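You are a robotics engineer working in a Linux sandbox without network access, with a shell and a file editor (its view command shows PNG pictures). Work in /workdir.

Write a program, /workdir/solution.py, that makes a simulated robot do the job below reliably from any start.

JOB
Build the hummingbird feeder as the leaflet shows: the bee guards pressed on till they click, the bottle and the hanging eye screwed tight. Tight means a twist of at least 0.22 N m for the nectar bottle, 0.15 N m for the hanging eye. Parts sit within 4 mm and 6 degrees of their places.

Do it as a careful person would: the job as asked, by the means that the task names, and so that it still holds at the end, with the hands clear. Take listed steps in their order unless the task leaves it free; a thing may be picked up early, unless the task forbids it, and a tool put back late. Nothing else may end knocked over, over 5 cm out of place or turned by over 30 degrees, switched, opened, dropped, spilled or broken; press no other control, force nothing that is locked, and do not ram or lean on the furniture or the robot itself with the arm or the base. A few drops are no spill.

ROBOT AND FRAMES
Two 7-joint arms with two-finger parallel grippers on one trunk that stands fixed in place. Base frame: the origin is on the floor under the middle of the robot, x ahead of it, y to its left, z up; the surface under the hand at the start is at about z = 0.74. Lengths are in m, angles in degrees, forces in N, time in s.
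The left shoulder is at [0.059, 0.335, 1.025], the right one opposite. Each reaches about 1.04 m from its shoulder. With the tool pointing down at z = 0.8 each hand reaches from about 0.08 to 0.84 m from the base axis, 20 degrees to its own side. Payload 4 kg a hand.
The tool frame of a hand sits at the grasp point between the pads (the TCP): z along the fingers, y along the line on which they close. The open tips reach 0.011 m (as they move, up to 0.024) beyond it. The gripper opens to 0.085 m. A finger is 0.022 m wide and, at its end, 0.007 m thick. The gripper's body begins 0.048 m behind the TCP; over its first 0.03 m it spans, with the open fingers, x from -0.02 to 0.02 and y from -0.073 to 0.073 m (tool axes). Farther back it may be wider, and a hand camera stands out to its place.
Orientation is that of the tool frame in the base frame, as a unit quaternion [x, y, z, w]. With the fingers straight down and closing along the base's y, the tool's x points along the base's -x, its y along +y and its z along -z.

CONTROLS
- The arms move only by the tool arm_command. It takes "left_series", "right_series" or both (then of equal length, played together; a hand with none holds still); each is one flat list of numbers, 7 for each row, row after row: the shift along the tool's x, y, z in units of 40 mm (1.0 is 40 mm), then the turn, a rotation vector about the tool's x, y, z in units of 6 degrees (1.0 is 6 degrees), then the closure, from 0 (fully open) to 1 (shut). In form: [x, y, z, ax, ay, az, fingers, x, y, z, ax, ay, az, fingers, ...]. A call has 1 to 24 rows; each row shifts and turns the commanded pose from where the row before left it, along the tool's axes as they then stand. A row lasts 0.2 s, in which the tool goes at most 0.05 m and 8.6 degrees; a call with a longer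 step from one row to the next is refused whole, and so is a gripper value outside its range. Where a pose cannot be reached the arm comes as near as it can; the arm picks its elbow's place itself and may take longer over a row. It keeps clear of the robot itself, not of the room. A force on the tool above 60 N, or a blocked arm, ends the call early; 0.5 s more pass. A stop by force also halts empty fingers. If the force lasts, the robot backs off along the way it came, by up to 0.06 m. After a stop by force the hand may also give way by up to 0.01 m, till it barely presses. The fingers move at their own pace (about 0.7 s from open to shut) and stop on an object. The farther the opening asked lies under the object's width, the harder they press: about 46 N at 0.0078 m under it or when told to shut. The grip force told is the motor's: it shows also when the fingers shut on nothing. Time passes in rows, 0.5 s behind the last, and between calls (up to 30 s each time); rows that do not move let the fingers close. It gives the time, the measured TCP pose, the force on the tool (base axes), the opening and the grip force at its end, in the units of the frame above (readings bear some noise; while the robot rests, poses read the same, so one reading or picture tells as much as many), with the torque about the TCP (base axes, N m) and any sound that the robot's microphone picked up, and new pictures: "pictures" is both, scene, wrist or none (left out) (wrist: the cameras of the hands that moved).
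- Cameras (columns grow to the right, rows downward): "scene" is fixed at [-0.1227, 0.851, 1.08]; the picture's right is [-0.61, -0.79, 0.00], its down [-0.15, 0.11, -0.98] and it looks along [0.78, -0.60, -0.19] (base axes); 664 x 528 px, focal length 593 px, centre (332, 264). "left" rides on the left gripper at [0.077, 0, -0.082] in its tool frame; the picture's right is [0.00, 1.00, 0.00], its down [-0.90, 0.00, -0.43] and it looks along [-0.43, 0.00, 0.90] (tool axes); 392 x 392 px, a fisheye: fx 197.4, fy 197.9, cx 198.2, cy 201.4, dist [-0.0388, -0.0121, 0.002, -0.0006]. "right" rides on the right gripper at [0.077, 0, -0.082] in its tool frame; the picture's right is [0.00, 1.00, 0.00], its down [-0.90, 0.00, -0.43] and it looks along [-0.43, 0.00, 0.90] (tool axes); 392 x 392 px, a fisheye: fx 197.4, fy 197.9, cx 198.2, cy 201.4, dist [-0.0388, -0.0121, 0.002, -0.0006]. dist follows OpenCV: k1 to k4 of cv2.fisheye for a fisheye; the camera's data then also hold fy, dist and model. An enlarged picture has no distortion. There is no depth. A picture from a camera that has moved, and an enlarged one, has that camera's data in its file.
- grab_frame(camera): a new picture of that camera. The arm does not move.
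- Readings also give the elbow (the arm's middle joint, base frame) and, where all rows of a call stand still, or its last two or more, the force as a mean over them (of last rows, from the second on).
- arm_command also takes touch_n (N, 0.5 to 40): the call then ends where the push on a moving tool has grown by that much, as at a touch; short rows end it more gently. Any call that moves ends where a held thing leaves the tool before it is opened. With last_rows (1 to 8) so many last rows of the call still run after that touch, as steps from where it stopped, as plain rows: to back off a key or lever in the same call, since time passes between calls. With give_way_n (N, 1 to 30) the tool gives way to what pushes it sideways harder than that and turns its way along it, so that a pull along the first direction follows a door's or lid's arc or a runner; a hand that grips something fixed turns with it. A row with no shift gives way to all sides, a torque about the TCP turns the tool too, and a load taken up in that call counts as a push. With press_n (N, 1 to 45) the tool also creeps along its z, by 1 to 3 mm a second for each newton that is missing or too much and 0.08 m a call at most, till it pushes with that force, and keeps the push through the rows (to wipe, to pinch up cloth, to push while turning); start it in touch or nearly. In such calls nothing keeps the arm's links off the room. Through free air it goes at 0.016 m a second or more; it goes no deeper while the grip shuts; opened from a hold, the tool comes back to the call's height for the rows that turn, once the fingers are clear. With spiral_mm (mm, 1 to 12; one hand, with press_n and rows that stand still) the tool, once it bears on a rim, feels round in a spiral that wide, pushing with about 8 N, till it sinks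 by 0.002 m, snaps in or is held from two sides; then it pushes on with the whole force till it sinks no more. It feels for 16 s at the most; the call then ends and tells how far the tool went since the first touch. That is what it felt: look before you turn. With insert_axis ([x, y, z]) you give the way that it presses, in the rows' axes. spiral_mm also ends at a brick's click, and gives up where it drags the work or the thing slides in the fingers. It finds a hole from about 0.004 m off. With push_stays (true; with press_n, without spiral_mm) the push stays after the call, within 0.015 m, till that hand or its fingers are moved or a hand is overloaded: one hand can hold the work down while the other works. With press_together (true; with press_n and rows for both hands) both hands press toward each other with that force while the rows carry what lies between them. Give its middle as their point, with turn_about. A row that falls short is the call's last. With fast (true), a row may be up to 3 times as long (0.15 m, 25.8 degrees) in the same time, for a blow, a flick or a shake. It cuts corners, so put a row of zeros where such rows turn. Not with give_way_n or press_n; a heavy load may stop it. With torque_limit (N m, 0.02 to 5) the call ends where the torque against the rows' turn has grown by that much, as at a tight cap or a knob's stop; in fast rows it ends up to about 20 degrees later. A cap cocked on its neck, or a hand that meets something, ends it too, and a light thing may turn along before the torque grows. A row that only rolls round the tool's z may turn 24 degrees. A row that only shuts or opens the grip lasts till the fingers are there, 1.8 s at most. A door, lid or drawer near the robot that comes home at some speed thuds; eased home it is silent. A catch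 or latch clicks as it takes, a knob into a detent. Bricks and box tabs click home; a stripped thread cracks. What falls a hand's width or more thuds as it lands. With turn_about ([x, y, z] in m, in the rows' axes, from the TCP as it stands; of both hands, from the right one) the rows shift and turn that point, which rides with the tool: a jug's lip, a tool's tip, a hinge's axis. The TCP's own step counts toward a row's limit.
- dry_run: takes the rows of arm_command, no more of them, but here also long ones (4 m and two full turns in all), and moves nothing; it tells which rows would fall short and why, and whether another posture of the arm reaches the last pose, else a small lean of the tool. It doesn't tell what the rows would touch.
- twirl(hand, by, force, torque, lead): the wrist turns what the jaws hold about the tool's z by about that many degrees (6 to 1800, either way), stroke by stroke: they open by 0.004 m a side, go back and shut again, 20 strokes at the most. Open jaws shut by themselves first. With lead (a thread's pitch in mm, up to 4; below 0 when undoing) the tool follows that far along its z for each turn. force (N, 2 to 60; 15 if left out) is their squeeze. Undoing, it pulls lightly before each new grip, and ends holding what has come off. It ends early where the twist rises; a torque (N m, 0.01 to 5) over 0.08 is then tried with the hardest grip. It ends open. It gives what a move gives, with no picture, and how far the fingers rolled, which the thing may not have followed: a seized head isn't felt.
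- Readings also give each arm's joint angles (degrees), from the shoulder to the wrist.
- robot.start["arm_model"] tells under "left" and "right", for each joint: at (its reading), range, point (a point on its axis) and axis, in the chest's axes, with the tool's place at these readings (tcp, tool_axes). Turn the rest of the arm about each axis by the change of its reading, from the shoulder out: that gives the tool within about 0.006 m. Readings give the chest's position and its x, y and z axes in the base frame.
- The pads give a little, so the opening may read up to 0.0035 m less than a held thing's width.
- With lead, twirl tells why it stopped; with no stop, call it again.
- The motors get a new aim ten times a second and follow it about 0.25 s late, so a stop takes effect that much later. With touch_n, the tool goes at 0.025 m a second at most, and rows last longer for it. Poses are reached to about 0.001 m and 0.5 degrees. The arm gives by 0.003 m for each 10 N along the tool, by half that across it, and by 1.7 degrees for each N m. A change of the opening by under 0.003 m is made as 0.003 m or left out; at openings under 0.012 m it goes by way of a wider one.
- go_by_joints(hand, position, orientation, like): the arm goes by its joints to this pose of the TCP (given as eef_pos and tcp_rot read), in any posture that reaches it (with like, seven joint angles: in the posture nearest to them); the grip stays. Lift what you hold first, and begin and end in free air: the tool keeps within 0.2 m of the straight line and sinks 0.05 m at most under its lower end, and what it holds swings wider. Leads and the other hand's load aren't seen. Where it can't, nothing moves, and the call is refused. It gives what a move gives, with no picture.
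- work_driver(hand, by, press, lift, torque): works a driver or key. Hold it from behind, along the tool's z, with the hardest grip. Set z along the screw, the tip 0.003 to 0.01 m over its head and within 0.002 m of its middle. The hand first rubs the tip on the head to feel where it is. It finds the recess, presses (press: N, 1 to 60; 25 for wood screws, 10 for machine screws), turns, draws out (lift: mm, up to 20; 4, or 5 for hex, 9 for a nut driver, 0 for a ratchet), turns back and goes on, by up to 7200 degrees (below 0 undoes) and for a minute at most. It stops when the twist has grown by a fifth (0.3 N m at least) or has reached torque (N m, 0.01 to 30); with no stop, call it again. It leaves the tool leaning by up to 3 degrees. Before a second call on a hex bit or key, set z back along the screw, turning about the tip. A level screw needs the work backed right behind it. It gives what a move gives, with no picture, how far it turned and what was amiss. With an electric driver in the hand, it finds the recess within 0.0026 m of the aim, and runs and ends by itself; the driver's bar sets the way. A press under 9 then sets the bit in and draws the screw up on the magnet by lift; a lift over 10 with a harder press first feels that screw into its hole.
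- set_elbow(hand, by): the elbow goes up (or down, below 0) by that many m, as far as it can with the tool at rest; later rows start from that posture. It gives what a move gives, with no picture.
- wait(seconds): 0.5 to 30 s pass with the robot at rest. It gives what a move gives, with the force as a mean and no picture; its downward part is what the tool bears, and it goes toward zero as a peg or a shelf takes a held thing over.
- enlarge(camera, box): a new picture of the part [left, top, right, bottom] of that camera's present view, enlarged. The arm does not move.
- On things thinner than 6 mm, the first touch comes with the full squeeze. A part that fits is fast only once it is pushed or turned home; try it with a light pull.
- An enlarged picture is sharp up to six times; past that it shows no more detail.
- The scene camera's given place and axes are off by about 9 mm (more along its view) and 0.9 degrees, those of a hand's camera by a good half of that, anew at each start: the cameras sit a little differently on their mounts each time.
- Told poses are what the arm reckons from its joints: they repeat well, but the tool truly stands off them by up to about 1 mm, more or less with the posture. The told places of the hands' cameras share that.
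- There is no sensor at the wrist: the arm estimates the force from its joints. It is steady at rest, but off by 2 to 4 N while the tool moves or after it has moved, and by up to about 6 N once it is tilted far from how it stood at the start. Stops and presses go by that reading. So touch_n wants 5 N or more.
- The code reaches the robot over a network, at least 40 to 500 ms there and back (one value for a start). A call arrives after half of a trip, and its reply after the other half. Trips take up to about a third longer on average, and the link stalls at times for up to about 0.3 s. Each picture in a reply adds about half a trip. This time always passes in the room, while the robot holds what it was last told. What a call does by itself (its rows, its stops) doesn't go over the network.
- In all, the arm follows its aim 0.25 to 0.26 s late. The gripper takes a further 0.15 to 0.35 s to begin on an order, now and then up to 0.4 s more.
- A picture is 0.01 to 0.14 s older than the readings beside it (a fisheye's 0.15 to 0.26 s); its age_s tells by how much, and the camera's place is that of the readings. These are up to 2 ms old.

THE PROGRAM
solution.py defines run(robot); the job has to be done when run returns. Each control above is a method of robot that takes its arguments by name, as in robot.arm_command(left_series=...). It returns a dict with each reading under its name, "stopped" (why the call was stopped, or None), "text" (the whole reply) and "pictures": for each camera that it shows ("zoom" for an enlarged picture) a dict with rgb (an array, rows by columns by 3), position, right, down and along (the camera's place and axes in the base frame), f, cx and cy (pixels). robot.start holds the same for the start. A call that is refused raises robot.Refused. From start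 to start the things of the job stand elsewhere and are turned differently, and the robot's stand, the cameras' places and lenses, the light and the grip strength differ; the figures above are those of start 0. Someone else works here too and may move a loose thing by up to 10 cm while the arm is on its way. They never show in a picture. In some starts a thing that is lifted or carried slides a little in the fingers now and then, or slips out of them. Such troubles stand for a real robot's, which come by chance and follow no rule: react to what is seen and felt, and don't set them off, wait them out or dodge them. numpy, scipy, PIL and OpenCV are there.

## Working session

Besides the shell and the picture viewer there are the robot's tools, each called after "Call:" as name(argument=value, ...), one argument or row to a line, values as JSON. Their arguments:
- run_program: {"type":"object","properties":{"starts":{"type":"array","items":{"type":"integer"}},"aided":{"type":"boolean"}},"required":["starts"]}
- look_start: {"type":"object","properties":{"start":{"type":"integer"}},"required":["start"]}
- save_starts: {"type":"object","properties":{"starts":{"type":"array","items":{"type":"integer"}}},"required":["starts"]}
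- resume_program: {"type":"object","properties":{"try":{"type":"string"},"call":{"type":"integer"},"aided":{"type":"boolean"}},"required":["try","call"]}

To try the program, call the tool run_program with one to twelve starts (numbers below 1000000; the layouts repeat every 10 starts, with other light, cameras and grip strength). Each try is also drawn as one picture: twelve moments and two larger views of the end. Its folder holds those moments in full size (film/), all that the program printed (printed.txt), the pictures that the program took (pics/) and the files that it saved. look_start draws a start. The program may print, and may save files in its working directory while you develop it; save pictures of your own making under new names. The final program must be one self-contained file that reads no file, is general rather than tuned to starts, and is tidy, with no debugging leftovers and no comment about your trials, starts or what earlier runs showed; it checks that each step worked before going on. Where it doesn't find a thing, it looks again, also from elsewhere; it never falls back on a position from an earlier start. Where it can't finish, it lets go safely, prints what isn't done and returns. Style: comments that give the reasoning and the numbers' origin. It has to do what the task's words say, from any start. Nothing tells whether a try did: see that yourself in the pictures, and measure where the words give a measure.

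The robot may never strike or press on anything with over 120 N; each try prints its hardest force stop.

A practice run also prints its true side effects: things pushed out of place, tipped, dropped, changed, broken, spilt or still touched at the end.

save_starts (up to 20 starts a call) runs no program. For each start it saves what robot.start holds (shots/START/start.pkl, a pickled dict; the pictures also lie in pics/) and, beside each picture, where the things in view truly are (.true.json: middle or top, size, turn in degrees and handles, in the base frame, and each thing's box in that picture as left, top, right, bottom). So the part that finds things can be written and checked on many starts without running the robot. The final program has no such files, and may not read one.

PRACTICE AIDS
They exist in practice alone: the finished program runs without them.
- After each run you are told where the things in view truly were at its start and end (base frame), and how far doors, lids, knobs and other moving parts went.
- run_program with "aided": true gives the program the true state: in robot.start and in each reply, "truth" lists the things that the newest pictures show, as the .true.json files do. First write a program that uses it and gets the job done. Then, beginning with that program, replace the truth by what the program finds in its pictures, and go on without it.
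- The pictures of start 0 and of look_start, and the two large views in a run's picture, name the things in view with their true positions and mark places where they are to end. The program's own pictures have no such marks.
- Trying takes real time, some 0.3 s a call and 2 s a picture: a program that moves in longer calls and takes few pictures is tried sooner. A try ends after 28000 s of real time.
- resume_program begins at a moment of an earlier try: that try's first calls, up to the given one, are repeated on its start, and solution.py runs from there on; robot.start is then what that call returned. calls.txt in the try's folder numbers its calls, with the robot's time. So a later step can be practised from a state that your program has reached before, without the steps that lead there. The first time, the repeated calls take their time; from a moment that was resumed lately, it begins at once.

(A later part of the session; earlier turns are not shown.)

```bash
cd /workdir; cat src/1_base.py src/4_room.py
```

```text
"""Builds the hummingbird feeder in the leaflet's order.

The hand cameras find each part by its colour and fit its outline to it. The
part in the fingers and the place it goes to are measured in the same picture,
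and every step is checked by eye or by feel before the next one begins.
Lengths are in m and angles in degrees, unless marked as mm.
"""
from contextlib import suppress
from dataclasses import dataclass, field
from functools import cached_property, lru_cache
from itertools import product

import cv2
import numpy as np
from scipy.spatial.transform import Rotation

MM = 1e-3
UP = np.array([0.0, 0.0, 1.0])
FLAT = np.array([1.0, 1.0, 0.0])


class Trouble(Exception):
    """A step did not go as planned; the job looks again and retries it."""


# ---------------------------------------------------------------- geometry

def spin(vector):
    """Rotation matrix of a rotation vector in degrees."""
    return cv2.Rodrigues(np.radians(np.asarray(vector, float)))[0]


def turn_of(R):
    """Rotation vector of a rotation matrix, in degrees."""
    return np.degrees(Rotation.from_matrix(R).as_rotvec())


def level(azimuth):
    """The level unit vector with that azimuth."""
    return np.array([np.cos(np.radians(azimuth)), np.sin(np.radians(azimuth)), 0.0])


def azimuth(vector):
    return np.degrees(np.arctan2(vector[1], vector[0]))


def nearest(angle, to, period=360):
    """The angle plus that multiple of the period which brings it nearest to another."""
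    return to + (angle - to + period / 2) % period - period / 2


def aim(side, tilt=0):
    """Tool axes with the camera towards the azimuth side and the fingers tilted that way from straight down."""
    return spin(UP * side) @ spin((0, -tilt, 0)) @ np.diag([1.0, -1.0, -1.0])


def swing(start, end):
    """The smallest rotation that takes one direction into another, as a rotation vector."""
    pivot = np.cross(start, end)
    sine = np.linalg.norm(pivot)
    return pivot * np.degrees(np.arctan2(sine, start @ end)) / max(sine, 1e-9)


def apart(a, b):
    """Distance as seen from above."""
    return float(np.hypot(a[0] - b[0], a[1] - b[1]))


def ramp(value, low, high):
    return np.clip((value - low) / (high - low), 0, 1)


@dataclass
class Pose:
    p: np.ndarray
    R: np.ndarray = field(default_factory=lambda: np.eye(3))

    def __matmul__(self, other):
        return Pose(self.p + self.R @ other.p, self.R @ other.R)

    def __add__(self, shift):
        return Pose(self.p + shift, self.R)

    def __call__(self, points):
        return np.asarray(points) @ self.R.T + self.p

    def inverse(self):
        return Pose(-self.R.T @ self.p, self.R.T)

    def nudged(self, step):
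        """Shifted by step[:3] and turned about its own origin by step[3:6], both in base axes."""
        return Pose(self.p + step[:3], spin(step[3:6]) @ self.R)

    def turned(self, vector, about):
        """Turned by that rotation vector about a point, both in the base frame."""
        return Pose(about + spin(vector) @ (self.p - about), spin(vector) @ self.R)

    def near(self, other, distance, angle):
        return np.linalg.norm(self.p - other.p) < distance and np.linalg.norm(turn_of(self.R.T @ other.R)) < angle

    @property
    def axis(self):
        return self.R[:, 2]

    @property
    def lean(self):
        """Angle between its z and the vertical."""
        return float(np.degrees(np.arccos(np.clip(self.R[2, 2], -1, 1))))

    @property
    def yaw(self):
        return azimuth(self.R[:, 0])


# ------------------------------------------------------ parts on the table

@dataclass(frozen=True)
class Grip:
    """One way to hold a part, in mm."""
    at: float           # height on the part's axis at which the pads bear
    depth: float        # how far under that point their lowest corner goes
    width: float        # the opening on the part
    wide: float         # the opening that goes round it
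    tight: float        # the opening asked to hold it; None if that has to be felt
    aside: float = 0    # a ring is taken by its wall, this far from its axis
    first: float = 0    # the camera stands at this angle to the part's x ...
    step: float = 15    # ... plus a multiple of this
    tilts: tuple = (28, 36, 20, 10, 0)   # best first: at 28 the camera looks straight down on the part's place
    banks: tuple = (0,)   # the hand may lean this far sideways round a lying part, to reach farther
    give: float = 4     # the opening may read this much under the width, as the pads or the part give


@dataclass(frozen=True)
class Fitting:
    """How a part goes on the feeder, in mm; the heights are those of its foot over the table."""
    spigot: Shape       # what it goes over
    top: float          # the top of that
    entered: float      # under this height it has gone over it, and does not stand on its rim
    seat: float
    clear: float        # it is measured at this height ...
    short: float        # ... and this far short of its place, so that the camera sees both
    release: float      # the opening that lets go of it without touching its neighbours
    pace: float = 4     # it is lowered by this much a row; a narrow hole wants time to centre it


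@dataclass(eq=False)
class Kind:
    name: str
    shape: Shape
    colour: str         # the patch of colour by which it is found
    count: int
    leans: tuple        # the leans at which it comes to rest, the likeliest first
    fitting: Fitting = None
    upright: Grip = None
    lying: tuple = ()     # best first
    inverted: Grip = None   # for a part that lies on its head
    anchor: Grip = None   # holds the whole feeder by it, from the side
    carry: Grip = None    # takes the place of the upright grip for a move across the table
    fill: float = 0.7     # at least this share of its outline shows its colour

    def face(self, pose):
        """What can be seen of it clearly from above at that pose."""
        if self.shape is EYE and abs((pose.p[2] - TABLE) / MM - self.fitting.seat) < 5:
            return CROWN
        return CAP if self.shape is BOTTLE and pose.lean < 20 else self.shape


# Hollow plastic and rubber are squeezed by 2 to 3 mm, solid parts as hard as the hand can.
BASE_KIND = Kind('feeder base', BASE, 'red', 1, (0,), anchor=Grip(46, 5, 26, 34, 20, tilts=(20, 10, 28, 36)))
RING_KIND = Kind('perch ring', RING, 'green', 1, (0,), Fitting(POSTS, 30, 12, 8, 62, 0, 20),
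                 Grip(8, 5, 7.6, 22, 0, 97.8, 18, 36, (0, 10, 20, 28)), fill=0.25)
# Taken by its wall the gasket stays round, but it hugs the inner finger until the neck strips it off.
GASKET_KIND = Kind('gasket', GASKET, 'black', 1, (0,), Fitting(NECK, 50, 56, 30, 64, 30, 23),
                   Grip(6, 3.8, 10.5, 20, 4.5, 13.9, tilts=(0,)), carry=Grip(6, 3.3, 39.8, 50, 17, tilts=(0,), give=23))
FLOWER_KIND = Kind('flower', FLOWER, 'white', 5, (0, 180, 60), Fitting(POST, 54, 34, 30, 63, 22, 38),
                   Grip(12, 8, 31, 45, 28, 0, 18, 36), (Grip(12, 8, 31, 45, 28),), Grip(4.5, 4.5, 19.2, 33, 16))
GUARD_KIND = Kind('bee guard', GUARD, 'yellow', 5, (0, 90, 180, 155), Fitting(POST, 54, 48.5, 44.5, 63, 22, 25, 2.5),
                  Grip(9, 6.3, 15.2, 30, 0), (Grip(9, 6.5, 15.2, 30, 0),), Grip(6, 6, 15.2, 30, 0),
                  anchor=Grip(6.2, 4.2, 15.2, 28, 0, tilts=(70, 60)))
BOTTLE_KIND = Kind('nectar bottle', BOTTLE, 'clear', 1, (90, 0), Fitting(NECK, 50, 46, 36, 70, 50, 72),
                   Grip(100, 10, 58, 78, 0, tilts=(0,)),
                   (Grip(80, 17, 58, 80, 0), Grip(80, 9, 58, 74, 0, banks=(0, 20, -20))),
                   anchor=Grip(48, 4.4, 58, 78, 0, tilts=(80, 70, 60)))
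MOAT_KIND = Kind('ant moat', MOAT, 'red', 1, (0, 180, 85), Fitting(STUD, 181, 155, 151, 190, 40, 70),
                 Grip(15, 10, 53, 70, 50), (Grip(13, 10, 53, 70, 50),), Grip(10, 8, 52, 70, 49))
EYE_KIND = Kind('hanging eye', EYE, 'yellow', 1, (105, 0), Fitting(STUD, 181, 177, 171, 190, 20, 42, 2.5),
                Grip(28, 10, 5.2, 24, 0, 0, 90, 180, (0,)),
                (Grip(28, 5.4, 29.9, 48, 26), Grip(4.6, 2, 21.2, 29, 0, banks=(22, -22))))
KINDS = [BOTTLE_KIND, BASE_KIND, RING_KIND, MOAT_KIND, EYE_KIND, GUARD_KIND, FLOWER_KIND, GASKET_KIND]


@dataclass(eq=False)
class Part:
    kind: Kind
    pose: Pose
    sharpness: float = 0   # pixels per metre in the picture that gave its pose
    seat: Pose = None      # its pose on the base, once it is there
    wound: float = 0       # how far it has been screwed on
    done: bool = False     # checked, and clicked or tight if it has to be

    @property
    def middle(self):
        return self.pose(self.kind.shape.middle)

    @property
    def points(self):
        return self.pose(self.kind.shape.corners)

    @property
    def floor(self):
        return self.points[:, 2].min()

    def mask(self, view, margin=0.0):
        """Where it shows in that view, with a margin round it."""
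        grow = 1 + int(margin * view.scale(self.middle)) if margin else 0
        return view.paint(self.kind.shape.pieces, self.pose, grow) > 0

    def whole(self, view):
        return view.sees(view.project(self.points)).all()


def hollow(view, pose):
    """Whether a guard at that pose shows the hole in its foot, which is half as bright as its closed top."""
    middle, rim = (np.median(pick(view.smooth[..., 1], view.project(pose(lathe([(r, 14.5)]))))) for r in (2, 5.5))
    return middle < 0.7 * rim


def identify(view, kind, pixel, floor, reach, best=Fit(None)):
    """Fits that kind of part round that pixel, in whichever of its resting poses suits best."""
    shape = kind.shape
    for lean in kind.leans:
        if best.support > 0.75:
            break
        guess = shape.resting(view.meet(pixel, shape.resting(UP, floor, lean)(shape.middle)[2]), floor, lean)
        found = fit(view, kind.face(guess), guess, reach, range(0, 360, 15) if lean % 180 else shape.turns)
        if shape is GUARD and lean == 0 and hollow(view, found.pose):
            continue
        # An unlikelier pose has to be clearly better, the more so the fewer pixels there are to tell by.
        if found.support > best.support + 0.04 + 3 / (shape.radius * view.scale(guess.p)):
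            best = found
    return best


class Room:
    """The table as the cameras saw it: its top, the leaflet and the parts."""
    CELL, CORNER, CELLS = 0.0025, np.array([0.25, -0.7]), np.array([380, 660])

    def __init__(self):
        self.forget()

    def forget(self):
        self.parts = []
        self.wood = np.zeros(self.CELLS // 4, bool)
        self.paper = np.zeros(self.CELLS // 4, bool)
        self.top = np.zeros(self.CELLS, np.uint8)
        self.fixed = np.full(self.CELLS, TABLE, np.float32)

    def loose(self, kind=None):
        return [part for part in self.parts if part.seat is None and kind in (None, part.kind)]

    def mounted(self, *kinds):
        return [part for part in self.parts if part.seat is not None and part.kind in kinds]

    def wants(self, kind):
        return sum(part.done for part in self.mounted(kind)) < kind.count

    def misses(self, kind):
        return sum(part.kind is kind for part in self.parts) < kind.count

    def off_feeder(self, points):
        """How far the nearest of the points lies outside the feeder as it now is."""
        if not self.mounted(BASE_KIND):
            return np.inf
        rim = RING_RADIUS if self.mounted(RING_KIND) else BASE_RADIUS
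        return np.linalg.norm((points - self.one(BASE_KIND).pose.p) * FLAT, axis=-1).min() - rim

    def one(self, kind):
        """The best-seen part of that kind, if there is any."""
        found = [part for part in self.parts if part.kind is kind]
        return max(found, key=lambda part: (part.seat is not None, part.sharpness), default=None)

    def cells(self, points):
        index = np.clip(((points[..., :2] - self.CORNER) / self.CELL).astype(int), 0, self.CELLS - 1)
        return index[..., 0], index[..., 1]

    def grid(self, every):
        """The middles of squares that many cells wide, on the table."""
        xs, ys = (self.CORNER[k] + self.CELL * every * (np.arange(self.CELLS[k] // every) + 0.5) for k in (0, 1))
        return np.stack(np.meshgrid(xs, ys, [TABLE], indexing='ij'), axis=-1)[:, :, 0]

    def chart(self, view):
        """Adds a view from high up to the map of the table top and the leaflet."""
        pixels = view.project(self.grid(4))
        seen = view.sees(pixels)
        self.wood |= seen & (pick(view.tint('wood'), pixels) > 0.5)
        self.paper |= seen & (pick(view.tint('white'), pixels) > 0.85) & (pick(view.smooth[..., 1], pixels) > 100)
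        solid = cv2.morphologyEx(self.wood.astype(np.uint8), cv2.MORPH_OPEN, np.ones((5, 5), np.uint8))
        top = np.zeros_like(solid)
        if solid.any():
            cv2.fillConvexPoly(top, cv2.convexHull(cv2.findNonZero(solid)), 1)
        # The leaflet is the one white thing wider than 19 cm that has table in front of it, as the floor has not.
        # It is 0.26 m high and leans back at 60 to 65 degrees.
        paper = cv2.morphologyEx(np.uint8(self.paper & ~self.wood), cv2.MORPH_CLOSE, np.ones((3, 3), np.uint8))
        paper &= top & (np.cumsum(top, axis=0) > 15)
        paper = np.maximum.accumulate(cv2.morphologyEx(paper, cv2.MORPH_OPEN, np.ones((3, 19), np.uint8)), axis=0)
        height = np.minimum(2.2 * 4 * self.CELL * np.cumsum(paper, axis=0), 0.28)
        self.fixed = (TABLE + np.kron(height, np.ones((4, 4)))).astype(np.float32)
        self.top = np.kron(top, np.ones((4, 4), np.uint8))

    def relief(self, margin, parts):
        """Height of the leaflet and of these parts over each cell, spread sideways by the margin."""
        heights = self.fixed.copy()
        solids = [part.pose(solid) for part in parts for solid in part.kind.shape.pieces]
        for solid in sorted(solids, key=lambda corners: corners[:, 2].max()):
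            hull = cv2.convexHull(((solid[:, 1::-1] - self.CORNER[::-1]) / self.CELL * 8 - 4).astype(np.int32))
            cv2.fillConvexPoly(heights, hull, float(solid[:, 2].max()) + 2 * MM, shift=3)
        width = 2 * int(round(margin / self.CELL)) + 1
        return cv2.dilate(heights, cv2.getStructuringElement(cv2.MORPH_ELLIPSE, (width, width)))

    def headroom(self, relief, points):
        """How far the points stay above the relief."""
        return float((points[:, 2] - relief[self.cells(points)]).min())

    def others(self, *parts):
        return [part for part in self.parts if part not in parts]

    def move_base(self, pose):
        self.one(BASE_KIND).pose = pose
        for part in self.parts:
            if part.seat is not None:
                part.pose = pose @ part.seat

    def notice(self, view):
        """Brings the list of loose parts up to date from that view."""
        wood = view.tint('wood') > 0.5
        bare = wood & (view.tint('black') < 0)
        for part in self.loose():
            if view.scale(part.middle) > 600 and part.whole(view) and bare[part.mask(view, 0.006)].mean() > 0.96:
                self.parts.remove(part)   # it is no longer where it was
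        for colour in dict.fromkeys(kind.colour for kind in KINDS):
            for patch in view.patches(colour):
                if self.explains(view, patch, colour):
                    continue
                self.add(view, self.recognise(view, patch, colour, wood))
                # Parts that touch show as one patch, so what the known ones leave of it is tried by itself.
                rest = patch.copy()
                for part in self.around(view, patch, colour):
                    rest &= ~part.mask(view, 0.001)
                for piece in split(rest) if rest.sum() < 0.9 * patch.sum() else ():
                    self.add(view, self.recognise(view, piece, colour, wood))

    def around(self, view, patch, colour):
        """The known parts near the patch that can show its colour. Gloss looks clear, and the bottle has all colours."""
        pixel = np.argwhere(patch).mean(axis=0)[::-1]
        return [part for part in self.parts
                if (colour in part.kind.shape.solids or colour == 'clear' or part.kind is BOTTLE_KIND)
                and np.linalg.norm(view.project(part.middle) - pixel) < 2 * part.kind.shape.radius * view.scale(part.middle)]

    def explains(self, view, patch, colour):
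        """Whether a known part covers the patch, and another look at it would tell nothing new."""
        for part in self.around(view, patch, colour):
            sharper = part.kind.colour == colour and view.scale(part.middle) > 1.4 * part.sharpness and part.whole(view)
            if (part.seat is not None or not sharper) and part.mask(view, 0.003)[patch].mean() > 0.85:
                return True
        return False

    def recognise(self, view, patch, colour, wood):
        """The part that shows as that patch, if any."""
        hull = cv2.convexHull(cv2.findNonZero(patch.astype(np.uint8)))
        filled = cv2.fillConvexPoly(np.zeros(patch.shape, np.uint8), hull, 1)
        pixel = np.argwhere(filled).mean(axis=0)[::-1]
        place = view.meet(pixel, TABLE + 0.01)
        scale = view.scale(place)
        # Wood round the patch tells a part from its picture on the leaflet and from things on the floor.
        border = (cv2.dilate(filled, np.ones((11, 11), np.uint8)) > filled) & (view.hidden == 0)
        if not border.any() or wood[border].mean() < 0.25 or self.fixed[self.cells(place)] > 0.8:
            return None
        best, best_score = None, 0.33
        for kind in KINDS:
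            # Under 14 pixels across, a guard cannot be told from the eye's nut.
            if kind.colour != colour or 2 * kind.shape.radius * scale < 14 or scale < 280:
                continue
            nominal = view.paint(kind.shape.pieces, kind.shape.resting(place, TABLE, kind.leans[0])).sum()
            if not 0.4 < filled.sum() / max(nominal, 1) < 2.6:
                continue
            found = identify(view, kind, pixel, TABLE, 0.3 * kind.shape.radius + 0.002)
            if found.pose and view.sees(view.project(found.pose(kind.shape.corners))).mean() > 0.7:
                covered = view.paint(kind.shape.pieces, found.pose, 1)[patch].mean()
                shown = (view.tint(colour) > 0.35) & (view.hidden == 0)
                coloured = shown[view.paint(kind.shape.solids[colour], found.pose) > 0].mean()
                if kind.face(found.pose) is CAP:   # from above, only the stud tells it from a glossy moat
                    coloured *= view.tint('yellow')[view.paint(BOTTLE.solids['yellow'], found.pose, 2) > 0].max() > 0.5
                score = found.support * covered ** 2 * min(1, coloured / kind.fill) ** 2
                if score > best_score:
                    best, best_score = Part(kind, found.pose, scale), score
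        return best

    def add(self, view, new):
        """Enters a sighting, as the part that was known at that place if there is one."""
        if new is None or len(self.mounted(new.kind)) == new.kind.count:
            return
        if new.kind is not RING_KIND and self.off_feeder(new.points) < 0.003:
            return   # it may lie at any angle there, so it is looked for as a stray
        for part in self.parts:
            if part.kind is new.kind and apart(part.middle, new.middle) < max(0.012, 0.6 * new.kind.shape.radius):
                better = new.sharpness > 0.7 * part.sharpness or apart(part.middle, new.middle) > 0.008
                if better and part.seat is None:
                    part.pose, part.sharpness = new.pose, new.sharpness
                return
        # A piece of a part can pass for a smaller one, as the eye's nut does for a guard.
        for part in self.loose():
            small, large = sorted((part, new), key=lambda one: one.kind.shape.radius)
            if part.kind.colour == new.kind.colour and pick(large.mask(view), view.project(small.middle)):
                if small is new:
                    return
                self.parts.remove(part)
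        self.parts.append(new)


    def stray(self, view, kind):
        """The pixel at which that kind's colour shows on or against the feeder, where no known part explains it."""
        shape, scale = kind.shape, view.scale(self.one(BASE_KIND).middle)
        mask = np.any([np.zeros(view.hidden.shape, bool), *view.patches(kind.colour)], axis=0)
        for part in self.parts:
            if kind.colour in part.kind.shape.solids:
                mask &= ~part.mask(view, 0.0005)
        # Slivers under 2 mm are rims of known parts, and the ring's 7 mm bars may cut a patch in two.
        for operation, size in ((cv2.MORPH_OPEN, 0.002), (cv2.MORPH_CLOSE, 0.008)):
            mask = cv2.morphologyEx(np.uint8(mask), operation, np.ones((int(size * scale) | 1,) * 2, np.uint8))
        least = 0.2 * view.paint(shape.pieces, shape.resting(self.one(BASE_KIND).middle, TABLE, kind.leans[0])).sum()
        for patch in sorted(split(mask), key=np.sum, reverse=True):
            pixel = np.array(cv2.minEnclosingCircle(cv2.findNonZero(np.uint8(patch)))[0])
            if patch.sum() > least and self.off_feeder(view.meet(pixel, TABLE + 0.015)) < shape.radius + 0.006:
                return pixel
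        return None
```

```bash
cd /workdir; cat src/5_arm.py src/6_plan.py
```

```text
# -------------------------------------------------------------------- arms

class Link:
    """Passes calls to the robot and keeps its latest readings and the sounds heard."""

    def __init__(self, robot):
        self.robot, self.readings, self.sounds = robot, robot.start, ''

    def call(self, control, **arguments):
        try:
            reply = getattr(self.robot, control)(**arguments)
        except self.robot.Refused as refusal:
            raise Trouble(f'{control} was refused: {refusal}') from None
        if 'clock' in reply:
            self.readings = reply
        self.sounds += ''.join(line for line in reply['text'].splitlines() if line.startswith('heard'))
        return reply


class Arm:
    """One arm with its hand and camera."""
    UPPER_ARM, FOREARM, HAND = 0.4208, 0.3144, 0.3095   # between the joints of robot.start['arm_model']
    FULL_OPENING = 0.0855

    def __init__(self, link, name):
        self.link, self.name = link, name
        self.side = 1 if name == 'left' else -1
        self.shoulder = np.array([0.059, 0.335 * self.side, 1.025])
        self.goal = self.pose        # rows are steps from the commanded pose, so it is reckoned along
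        self.asked = self.FULL_OPENING
        self.load = self.hold = None   # the part in the fingers, and its pose in the tool's frame
        self.grasp = None              # how the fingers are set round a part, until they are clear of it again
        self.mount, self.gains = np.zeros(6), np.ones(3)   # corrections of the camera's place and colours
        self.fisheye = View(link.readings['pictures'][name], self.pose, self.opening, self.mount)

    def read(self, name):
        return np.array(self.link.readings[f'{self.name}_{name}'], float)

    @property
    def pose(self):
        return Pose(self.read('eef_pos'), Rotation.from_quat(self.read('tcp_rot')).as_matrix())

    @property
    def opening(self):
        return float(self.read('opening'))

    @property
    def wrist(self):
        """The angle of the last joint."""
        return self.read('joint angles')[6]

    @property
    def roll_over(self):
        """The forearm's roll. Past a quarter turn, the last joint is far from where posture() expects it."""
        return self.read('joint angles')[4]

    def holds(self, grip):
        """Whether the fingers press on something as wide as that grip."""
        return self.read('finger_force') > 4 and -grip.give < self.opening / MM - grip.width < 3

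    def cloud(self):
        """Points on the hand and on its load, in the tool's frame."""
        points = hand_points(round(max(self.opening, self.asked) / MM))
        return np.vstack([points, self.hold(self.load.kind.shape.corners)]) if self.load else points

    def heading(self, point):
        return azimuth(point - self.shoulder)

    def posture(self, pose):
        """With the elbow up: the wrist's place and its three joint angles, counted as on the left arm."""
        wrist = pose.p - self.HAND * pose.axis
        span = np.linalg.norm(wrist - self.shoulder)
        bend = np.arccos(min(1, max(-1, (self.FOREARM ** 2 + span ** 2 - self.UPPER_ARM ** 2)
                                    / (2 * self.FOREARM * span))))
        pitch = np.degrees(np.arccos((wrist[2] - self.shoulder[2]) / span) + bend)
        M = spin((0, -pitch, 0)) @ spin(-UP * self.heading(wrist)) @ pose.R * [-1, -1, 1]
        j6 = np.copysign(np.degrees(np.arccos(min(1, max(-1, M[2, 2])))), M[0, 2])
        # In a straight wrist only the sum of joints 5 and 7 counts.
        j5 = np.degrees(np.arctan(M[1, 2] / (M[0, 2] or 1e-9))) * min(1, abs(j6) / 20)
        twist = np.degrees(np.arctan2(M[1, 0] - M[0, 1], M[0, 0] + M[1, 1]))
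        return wrist, j5, j6, nearest(twist - j5, 0)

    def strain(self, *poses):
        """0 if all poses are easy, 1 at the edge of what the arm can do, infinite beyond it."""
        ease = 1
        for pose in poses:
            wrist, j5, j6, j7 = self.posture(pose)
            span = np.linalg.norm(wrist - self.shoulder)
            # The arm is straight at 0.735 m, joints 6 and 7 end at 117 and 175, and the trunk has to be cleared.
            ease = min(ease, (0.722 - span) / 0.08, (span - 0.3) / 0.06, (110 - abs(j6)) / 25,
                       (160 - max(abs(j7), abs(j5 + j7))) / 70,
                       (np.hypot(*wrist[:2]) - 0.29) / 0.06, (self.side * wrist[1] + 0.25) / 0.1)
            if ease < 0:
                return np.inf
        return 1 - ease

    def between(self, start, end):
        """Poses a row apart from start to end, rolling the way that the wrist can go."""
        ends = []
        for pose in (start, end):
            wrist, j5, _, j7 = self.posture(pose)
            lean = swing(-UP, pose.axis)
            roll = nearest(azimuth((spin(-lean) @ pose.R)[:, 0]), self.heading(wrist) - j5 - j7)
            ends.append(np.array([*pose.p, *lean[:2], roll]))
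        change = ends[1] - ends[0]
        count = int(max(np.linalg.norm(change[:3]) / 0.042, np.linalg.norm(change[3:]) / 7.5)) + 1
        return [Pose(x[:3], spin((x[3], x[4], 0)) @ aim(x[5])) for x in np.linspace(*ends, count + 1)]

    def rows(self, poses, step=0.048, turn=8.4):
        """The rows, each a shift and a turn, that lead from the commanded pose through these."""
        rows = []
        for start, end in zip([self.goal, *poses], poses):
            move = start.inverse() @ end
            vector = turn_of(move.R)
            count = int(max(np.linalg.norm(move.p) / step, np.linalg.norm(vector) / turn)) + 1
            rows += [np.append(spin(-vector * k / count) @ move.p, vector) / count for k in range(count)]
        return rows

    def series(self, rows):
        closure = 1 - self.asked / self.FULL_OPENING
        units = [0.04] * 3 + [6] * 3
        return {f'{self.name}_series': [round(float(x), 6) for row in rows for x in (*(row / units), closure)]}

    def reaches(self, poses):
        """Whether the arm, from its present posture, can follow these poses."""
        every = len(poses) // 22 + 1
        rows = self.rows(poses[::-every][::-1], 4, 360)
        return 'fall short' not in self.link.call('dry_run', **self.series(rows))['text']

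    def play(self, rows, **options):
        """Plays the rows, and tells whether the touch asked for ended them."""
        for first in range(0, len(rows), 24):
            start, some = self.goal, rows[first:first + 24]
            reply = self.link.call('arm_command', **self.series(some), **options)
            for row in some:
                self.goal = self.goal @ Pose(row[:3], spin(row[3:]))
            if reply['stopped'] and "on the row's line" in reply['stopped']:
                line = self.goal.p - start.p
                self.goal = Pose(start.p + line * (line @ (self.pose.p - start.p)) / (line @ line), self.goal.R)
                return True
            if reply['stopped'] or 'out of reach' in reply['text']:
                self.goal = self.pose
                raise Trouble(reply['stopped'] or f'the {self.name} hand fell short')
        return False

    def glide(self, *poses, step=0.048):
        """Moves through free air. The next move makes up for the error that friction leaves in this one."""
        self.play(self.rows(poses, step) + [np.zeros(6)])
        if not self.goal.near(self.pose, 0.008, 4):
            self.relax()
            raise Trouble(f'the {self.name} hand was held up')
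        self.goal = self.pose

    def feel(self, end, slack, step=0.0049):
        """Goes to the pose until it touches something, and tells whether it came within the slack of it.

        The force estimate is off by up to 4 N on the move, so a touch that comes too early is tried twice.
        """
        line = end.p - self.goal.p
        for _ in range(2):
            self.play(self.rows([end], step), touch_n=6)
            if (end.p - self.pose.p) @ line < slack * np.linalg.norm(line):
                return True
        return False

    def push(self, shift):
        """Shifts the commanded pose; against something firm the arm gives, by about 1 mm for 1.4 N."""
        self.play(self.rows([self.goal + shift]))

    def relax(self):
        """Takes all force off the tool, so that it does not jump when the fingers open."""
        self.play(self.rows([self.pose]))

    def roll(self, by, advance, rate=23):
        """Turns about the tool's z, by so much a row at the most, and advances along it meanwhile."""
        count = int(abs(by) / rate) + 1
        self.play([np.array([0, 0, advance, 0, 0, by]) / count] * count)

    def grip(self, opening):
        self.asked = opening
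        self.play([np.zeros(6)])

    def pinch(self):
        """Shuts the fingers step by step until they press on something. Under 12 mm they make no small steps."""
        while self.asked > 0 and self.read('finger_force') < 15:
            self.grip(self.asked - 0.004 if self.asked > 0.016 else 0)

    def jump(self, pose):
        """Goes to the pose by the joints, into the posture with the elbow up.

        A forearm that has rolled over comes back in stages, as the hand swings out by 0.27 m on the way.
        """
        wrist, j5, j6, j7 = self.posture(pose)
        final = [-self.side * self.heading(wrist), 15, 0, 95, self.side * j5, j6, self.side * j7]
        stages = np.linspace(self.read('joint angles'), final, 5)[1:-1] if abs(self.roll_over) > 60 else []
        for stop, angles in [(self.tool_at(angles), angles) for angles in stages] + [(pose, final)]:
            stop += UP * max(0, pose.p[2] - stop.p[2])
            reply = self.link.call('go_by_joints', hand=self.name, like=[float(x) for x in angles],
                                   position=stop.p.tolist(), orientation=Rotation.from_matrix(stop.R).as_quat().tolist())
            self.goal = self.pose if reply['stopped'] else stop
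            if reply['stopped']:
                raise Trouble(reply['stopped'])

    def tool_at(self, angles):
        """The tool's pose at these joint angles."""
        model = {name: np.array(value) for name, value in self.link.robot.start['arm_model'][self.name].items()}
        pose = Pose(model['tcp'], model['tool_axes'].T)
        for k in reversed(range(7)):
            pose = pose.turned(model['axis'][k] * (angles[k] - model['at'][k]), model['point'][k])
        return pose + self.shoulder * UP   # the chest stands upright, level with the shoulders

    def viewpoint(self, point, side, tilt, distance):
        """The tool's pose from which the camera looks straight at the point."""
        R = aim(side, tilt)
        return Pose(point - R @ (np.array([0.077, 0, -0.082]) + distance * np.array([-0.43, 0, 0.9])), R)

    def picture(self, box=None):
        """A new view from this hand: the whole fisheye picture, or that box of it enlarged."""
        if box is None:
            picture = self.link.call('grab_frame', camera=self.name)['pictures'][self.name]
        else:
            picture = self.link.call('enlarge', camera=self.name, box=[int(x) for x in box])['pictures']['zoom']
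        return View(picture, self.pose, self.opening, self.mount, self.gains)

    def look(self, point, radius):
        """A view of that ball, enlarged if it lies within 50 degrees of the lens's axis."""
        self.fisheye.mount(self.mount)
        point = (self.fisheye.tool @ self.pose.inverse())(point)
        pixel, half = self.fisheye.project(point), max(radius * self.fisheye.scale(point), 28)
        if np.linalg.norm(pixel - self.fisheye.middle) + 1.2 * half > 170:
            return self.picture()
        return self.picture(np.rint([*(pixel - half), *(pixel + half)]))


# ---------------------------------------------------------------- planning

HOVER = 0.06   # from this far over a grasp, the camera sees the part between the open fingers
LIFT = 0.036   # so high, the feeder passes over a flower that stands on its edge
FAR_TILTS = (32, 45, 55)   # leaning out so far, a hand reaches the back of the table


@dataclass
class Grasp:
    arm: Arm
    part: Part
    grip: Grip
    tool: Pose
    cost: float
    style: tuple = ()    # grasps of one style differ only by a turn about the part's axis
    goal: Pose = None    # where the part goes from there ...
    seat: Pose = None    # ... and, if that is on the feeder, the same in the base's frame

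    @cached_property
    def hold(self):
        return self.tool.inverse() @ self.part.pose

    @property
    def tilt(self):
        return round(float(np.degrees(np.arctan2(self.tool.R[2, 0], -self.tool.R[2, 2]))))


def pads_at(contact, side, tilt, depth, width):
    """The tool's pose that centres the pads on the contact point, with their lowest corner so far under it."""
    R, slope, sign = aim(side, tilt), np.tan(np.radians(max(abs(tilt), 0.01))), np.copysign(1, tilt)
    # At the height of the contact a pad, 22 mm wide, reaches this far behind and ahead of its corner.
    behind = depth * slope
    ahead = min(depth / slope, 0.022 * np.hypot(1, slope) - behind)
    corner = contact - UP * depth - level(side) * sign * (ahead - behind) / 2
    return Pose(corner + R @ [0.011 * sign, 0, -fingertip(width)], R)


def reach(tilt):
    """How far from its shoulder a hand works at ease on the table: 0.66 m, and more as its fingers tilt outward."""
    return 0.66 + Arm.HAND * np.sin(np.radians(tilt))


def withdrawn(tool, kind):
    """Where the fingers are clear of that kind of part: straight up, or back along themselves if they lie flat."""
    return tool + (UP * 0.04 if tool.lean > 140 else -tool.axis * (0.035 + kind.shape.radius / 2))


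class Planner:
    """Chooses grasps, places and ways that the arms can reach and that keep clear of everything."""

    def __init__(self, room, fitter, helper):
        self.room, self.fitter, self.helper = room, fitter, helper   # the fitter is the arm that mounts the parts
        self.random, self.doubt = np.random.default_rng(0), 0
        self.detour = 0.4   # the cost of any grasp but the one that the hand hovers over
        self.home = None    # where the feeder belongs, while it is set aside

    def whim(self):
        """A random cost that grows with each failure, so that the next try goes about it differently."""
        return min(0.3 * self.doubt, 1.2) * self.random.random()

    def crowding(self, *parts):
        """A function that tells the cost of how near the hand comes to things other than these parts."""
        tiers = [(cost, self.room.relief(margin, self.room.others(*parts)))
                 for margin, cost in ((0.012, 0), (0.005, 0.25), (0.0025, 1))]

        def cost(opening, *tools):
            points = np.vstack([tool(hand_points(opening)) for tool in tools])
            return next((cost for cost, relief in tiers if self.room.headroom(relief, points) > 0), np.inf)
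        return cost

    def route(self, arm, end):
        """Poses that lead straight up, in an arch over everything on the way, and straight down to the end."""
        poses, cloud = arm.between(arm.goal, end), arm.cloud()
< truncated lines 308-324 >
... for side in (0, -40, 40) for tilt in (25, 5, 45)]
        return min(poses, key=lambda pose: arm.strain(pose) + self.whim())

    def grasps(self, arm, part, more_tilts):
        pose, floor = part.pose, part.floor
        if pose.lean < 20:
            grip = part.kind.carry if more_tilts and part.kind.carry else part.kind.upright
            grips, sides, tilts = [grip], pose.yaw + grip.first + np.arange(0, 360, grip.step), grip.tilts + more_tilts
        else:
            # The fingers close across the axis and lean so that they end up leaning as much the other way.
            grips, tilts = part.kind.lying if pose.lean < 130 else [part.kind.inverted], (45, 57, 35, 20, 0, -15, -30)
            sides = azimuth(pose.axis) + np.arange(0, 360, 180 if pose.lean < 170 else 30)
        for grip, (k, side), (rank, tilt) in product(grips, enumerate(sides), enumerate(tilts)):
            # A ring is taken by its left and right wall in turn, which keeps the perch's spokes out of the way.
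            contact = pose(UP * grip.at * MM) - (-1) ** k * grip.aside * MM * level(side - 90)
            square = pads_at(contact, side, tilt, min(grip.depth * MM, contact[2] - floor - 0.4 * MM), grip.width * MM)
            for bank in grip.banks:
                tool = square.turned(level(side) * bank, contact)
                elsewhere = not arm.goal.near(tool + UP * HOVER, 0.02, 10)
                cost = (0.15 * rank + grips.index(grip) + abs(bank) / 5 + arm.strain(tool, tool + UP * (HOVER + 0.01))
                        + elsewhere * (self.detour + self.whim()))
                if cost < np.inf:
                    yield Grasp(arm, part, grip, tool, cost, (tilt, bank, k % 2, grip))

    def choose(self, arms, parts, onward, more_tilts=()):
        """The best grasp of one of these parts, counting the cost of the best goal that onward() gives for it."""
        options = [grasp for arm in arms for part in parts for grasp in self.grasps(arm, part, more_tilts)]
        crowding = {part: self.crowding(part) for part in parts}
        own = {part: self.room.relief(0.003, [part]) for part in parts}
        best, ahead = None, {}
        for grasp in sorted(options, key=lambda grasp: grasp.cost):
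            if best and grasp.cost > best.cost:
                break
            points = hand_points(grasp.grip.wide)
            if self.room.headroom(own[grasp.part], grasp.tool(points[points[:, 2] < -0.047])) < 0:
                continue
            grasp.cost += crowding[grasp.part](grasp.grip.wide, grasp.tool)
            style = (grasp.arm, grasp.style)
            if grasp.cost < np.inf and style not in ahead:
                ahead[style] = onward(grasp, crowding[grasp.part], best.cost - grasp.cost if best else np.inf)
            grasp.cost += ahead.get(style, 0)
            if grasp.cost < (best.cost if best else np.inf):
                best = grasp
        return best if best and onward(best, crowding[best.part]) < np.inf else None

    def next_move(self, parts):
        """Takes one of the parts to the feeder, or else to where that can be done."""
        upright = [part for part in parts if part.pose.lean < 20]
        ranked = sorted(parts, key=lambda part: apart(part.middle, self.fitter.shoulder) + 0.3 * self.whim())
        return self.choose([self.fitter], upright, self.onto_feeder) or self.relocation(ranked)

    def relocation(self, parts, arms=None):
        """Takes the first of the parts that either hand can take to a free place."""
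        grasps = (self.choose(arms or [self.fitter, self.helper], [part], self.onto_table, FAR_TILTS) for part in parts)
        return next(filter(None, grasps), None)

    def clearance(self, parts):
        """The same, but by the fitter if it can: the helper would only put the part between the hands again."""
        return self.relocation(parts, [self.fitter]) or self.relocation(parts)

    def blockers(self, parts):
        """The loose parts that hem these in or, if they can be taken, that fill the space between the hands."""
        free = self.choose([self.fitter, self.helper], parts, lambda *_: 0, FAR_TILTS)
        places = np.array([[0.6, 0, 0]] if free else [part.middle for part in parts])
        gaps = {other: np.linalg.norm((other.points[:, None] - places) * FLAT, axis=-1).min()
                for other in self.room.loose() if other not in parts}
        return sorted((other for other in gaps if gaps[other] < 0.1), key=lambda other: gaps[other] + 0.05 * self.whim())

    def pluck(self, part):
        """Takes a part to a free place just as it lies, from any side that lets the fingers down to its middle."""
        wide = round(2 * part.kind.shape.radius / MM) + 14
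        if wide * MM > Arm.FULL_OPENING:
            return None
        grip, crowding = Grip(0, 0, wide - 6, wide, None, give=wide - 8), self.crowding(part)
        relief = np.maximum(self.room.relief(0.0025, self.room.others(part)) - 2 * MM, TABLE)
        points = np.vstack([hand_points(wide), hand_points(wide // 2)])
        for arm in (self.fitter, self.helper):
            options = []
            for side, tilt in product(range(0, 360, 15), (0, 15) + FAR_TILTS):
                tool = pads_at(part.middle, side, tilt, 0.008, wide / 2 * MM)
                rise = max(0, 0.5 * MM - self.room.headroom(relief, tool(points)))
                cost = rise / 0.002 + tilt / 40 + arm.strain(tool, tool + UP * (HOVER + 0.01)) + self.whim()
                if rise < 0.007 and cost < np.inf:
                    options.append(Grasp(arm, part, grip, tool + UP * rise, cost))
            for grasp in sorted(options, key=lambda grasp: grasp.cost)[:3]:
                if self.onto_table(grasp, crowding) < np.inf:
                    return grasp
        return None

    def refuge(self, tool, point):
        """The shortest shift that takes the feeder, lifted by the tool, to a free place 35 mm clear of the point."""
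        room, centre = self.room, self.room.one(BASE_KIND).pose.p
        heights, crowding = room.relief(0, room.loose()), self.crowding(*room.mounted(*KINDS))
        gap, lane, edge = (cv2.distanceTransform(np.uint8(mask), cv2.DIST_L2, 5) * room.CELL - RING_RADIUS
                           for mask in (heights < TABLE + MM, heights < TABLE + LIFT, room.top))
        places = room.grid(4).reshape(-1, 3)
        places = places[(gap[room.cells(places)] > 0.008) & (edge[room.cells(places)] > 0)]
        for place in sorted(places, key=lambda place: apart(place, centre)):
            end = tool + (place - centre) * FLAT
            if (apart(place, point) > RING_RADIUS + 0.035 and lane[room.cells(np.linspace(centre, place))].min() > 0
                    and self.fitter.strain(end, end + UP * LIFT) < 0.9 and crowding(85, end) == 0):
                return end.p - tool.p
        raise Trouble('there is no free place for the feeder')

    def in_place(self, parts):
        return self.choose([self.fitter], parts, lambda *_: 0)

    def berth(self, distance=0.64):
        """Where the feeder stands once it is drawn to within that distance of the fitter's shoulder."""
        place = self.room.one(BASE_KIND).pose.p if self.home is None else self.home
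        return place - level(self.fitter.heading(place)) * max(0, apart(place, self.fitter.shoulder) - distance)

    def off_berth(self, points):
        """How far the points lie outside the ring, where the feeder stands or is to stand."""
        places = np.linspace(self.room.one(BASE_KIND).pose.p, self.berth(), 4)
        return np.linalg.norm((points[:, None] - places) * FLAT, axis=-1).min(axis=1) - RING_RADIUS

    def in_berth(self, part):
        # The bottle can be taken from one direction only, and then wants room for a finger.
        return part.floor < TABLE + 0.005 and self.off_berth(part.points).min() < (0.03 if part.kind is BOTTLE_KIND else 0.01)

    def free_seats(self, kind):
        """The places on the base that still want a part of that kind."""
        places = [POST_CIRCLE * level(72 * k) for k in range(5)] if kind.count == 5 else [np.zeros(3)]
        return [Pose(place + UP * kind.fitting.seat * MM) for place in places
                if all(apart(place, part.seat.p) > 0.02 for part in self.room.mounted(kind))]

    def onto_feeder(self, grasp, crowding, limit=np.inf):
        """Gives the grasp its best seat, and tells the cost of that if it is under the limit."""
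        arm, kind, base = grasp.arm, grasp.part.kind, self.room.one(BASE_KIND).pose
        fitting, best = kind.fitting, limit
        low, high = (UP * (height - fitting.seat) * MM for height in (fitting.entered - 4, fitting.clear + 10))
        for place in self.free_seats(kind):
            # Spokes go in line with the posts, and a petal points outward; the other parts may face any way.
            for turn in range(0, 360, 72 if kind.shape.period == 72 else 15):
                seat = Pose(place.p, spin(UP * turn))
                tool = base @ seat @ grasp.hold.inverse()
                cost = arm.strain(tool + low, tool + high) + self.whim()
                if cost < best:
                    cost += crowding(fitting.release, tool + low)
                if cost < best:
                    best, grasp.seat, grasp.goal = cost, seat, base @ seat
        return best if best < limit else np.inf

    def spots(self, arm, part):
        """The best free places on the table for that part, each with its cost."""
        room, radius = self.room, np.linalg.norm(part.kind.shape.corners * FLAT, axis=1).max()
        places = room.grid(12).reshape(-1, 3)
        gap, edge = (cv2.distanceTransform(np.uint8(mask), cv2.DIST_L2, 5)[room.cells(places)] * room.CELL - radius
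                     for mask in (room.relief(0, room.others(part)) < TABLE + MM, room.top))
        from_fitter, from_helper, from_part = (np.linalg.norm((places - point) * FLAT, axis=1)
                                               for point in (self.fitter.shoulder, self.helper.shoulder, part.middle))
        good = ((gap > 0.015) & (edge > 0.04) & (self.off_berth(places) > radius + 0.04)
                & (from_part > 0.05 * (part.pose.lean < 20))
                & (from_fitter < reach(part.kind.upright.tilts[0] if part.pose.lean < 20 else 40)))
        tall = part.kind.shape.middle[2]   # a tall part is in the hand's way farther off, and rolls far if it falls
        cost = (np.abs(from_fitter - 0.56) / 0.25 + from_part / 0.6
                + (ramp(-gap, -0.06 - tall, -0.015) + ramp(-edge, -0.11 - tall, -0.04)) * (1 + 25 * tall))
        if arm is self.fitter:   # the little space that both hands reach is kept free for handing parts over
            cost += 0.5 * (from_helper < 0.7) + np.maximum(from_fitter - 0.62, 0) / 0.1
        else:
            cost += np.maximum(from_helper - 0.62, 0) / 0.1
        spots = []
        for entry in sorted(zip(cost[good], places[good]), key=lambda entry: entry[0]):
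            if len(spots) < 24 and all(apart(entry[1], place) > 0.045 for _, place in spots):
                spots.append(entry)
        return spots

    def righting(self, grip, pose, crowding):
        """The cost of standing a part up that lies at that pose. The helper would have to do it on the spot."""
        side, tilt = azimuth(-pose.axis), 45 if pose.lean < 95 else 57
        before = pads_at(pose(UP * grip.at * MM), side, tilt, grip.depth * MM, grip.width * MM)
        after = Pose(pose.p * FLAT + UP * TABLE, spin(swing(pose.axis, UP)) @ pose.R) @ pose.inverse() @ before
        for extra, arm, tools in ((0, self.fitter, [before]), (1, self.helper, [before, after])):
            cost = arm.strain(before + UP * HOVER, *tools)
            if cost < np.inf:
                return extra + cost + crowding(grip.wide, *tools)
        return np.inf

    def onto_table(self, grasp, crowding, limit=np.inf):
        """Gives the grasp a goal on the table from which the fitter can go on, and tells the cost of that."""
        arm, part, best = grasp.arm, grasp.part, limit
        shape, axis = part.kind.shape, part.pose.axis
        lean = np.degrees(np.arctan2(-axis @ level(grasp.tool.yaw), axis[2]))
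        lean = np.copysign(180, grasp.tilt) if abs(lean) > 170 else lean
        # A part on its head is righted in two goes. One that cannot be righted is laid so that it can be.
        ways = [(0, lean - np.copysign(85, lean) * (abs(lean) > 130))] + [(4, 0)] * int(20 < abs(lean) < 170)
        stances = []
        for (cost, turn), side in product(ways, range(0, 360, 20)):
            goal = shape.lying_as(aim(side, grasp.tilt - turn) @ grasp.hold.R, np.zeros(3), TABLE)
            tool = goal @ grasp.hold.inverse()
            # Where the fingertips end up lower than a small part, it is let go that little over the table.
            lift = max(0, TABLE + 0.0003 - tool(hand_points(grasp.grip.wide))[:, 2].min())
            if lift < 0.008:
                stances.append((cost + lift / 0.004, goal + UP * lift, tool + UP * lift))
        near = self.room.relief(0.01, self.room.others(part))
        for (place_cost, place), (way_cost, goal, tool) in product(self.spots(arm, part), stances):
            goal, tool, cost = goal + place * FLAT, tool + place * FLAT, place_cost + way_cost + self.whim()
            if goal.lean < 20 and apart(place, self.fitter.shoulder) > reach(part.kind.upright.tilts[0]):
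                continue
            if cost < best:
                cost += arm.strain(tool, tool + UP * HOVER, withdrawn(tool, part.kind))
            if cost < best and goal.lean > 20:
                cost += self.righting(part.kind.lying[0], goal, crowding)
            if cost < best:
                cost += crowding(grasp.grip.wide, tool, withdrawn(tool, part.kind))
            if cost < best and self.room.headroom(near, goal(shape.corners)) > -MM:
                best, grasp.seat, grasp.goal = cost, None, goal
        return best if best < limit else np.inf

    def anchor(self, arm, kind):
        """The best grasp of a mounted part of that kind by which to hold the whole feeder."""
        grip, centre, options = kind.anchor, self.room.one(BASE_KIND).pose.p, []
        for part in self.room.mounted(kind):
            contact, crowding = part.pose(UP * grip.at * MM), self.crowding(part)
            sides = [azimuth(centre - contact)] if kind.count > 1 else arm.heading(centre) + np.arange(-60, 61, 12)
            for side, (rank, tilt) in product(sides, enumerate(grip.tilts)):
                tool = pads_at(contact, side, tilt, grip.depth * MM, grip.width * MM)
                tools = (tool, withdrawn(tool, kind))
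                cost = (0.5 * rank + abs(nearest(side - arm.heading(centre), 0)) / 90 + arm.strain(*tools)
                        + crowding(grip.wide, *tools) + self.whim())
                options.append(Grasp(arm, part, grip, tool, cost))
        best = min(options, key=lambda grasp: grasp.cost)
        return best if best.cost < np.inf else None
```

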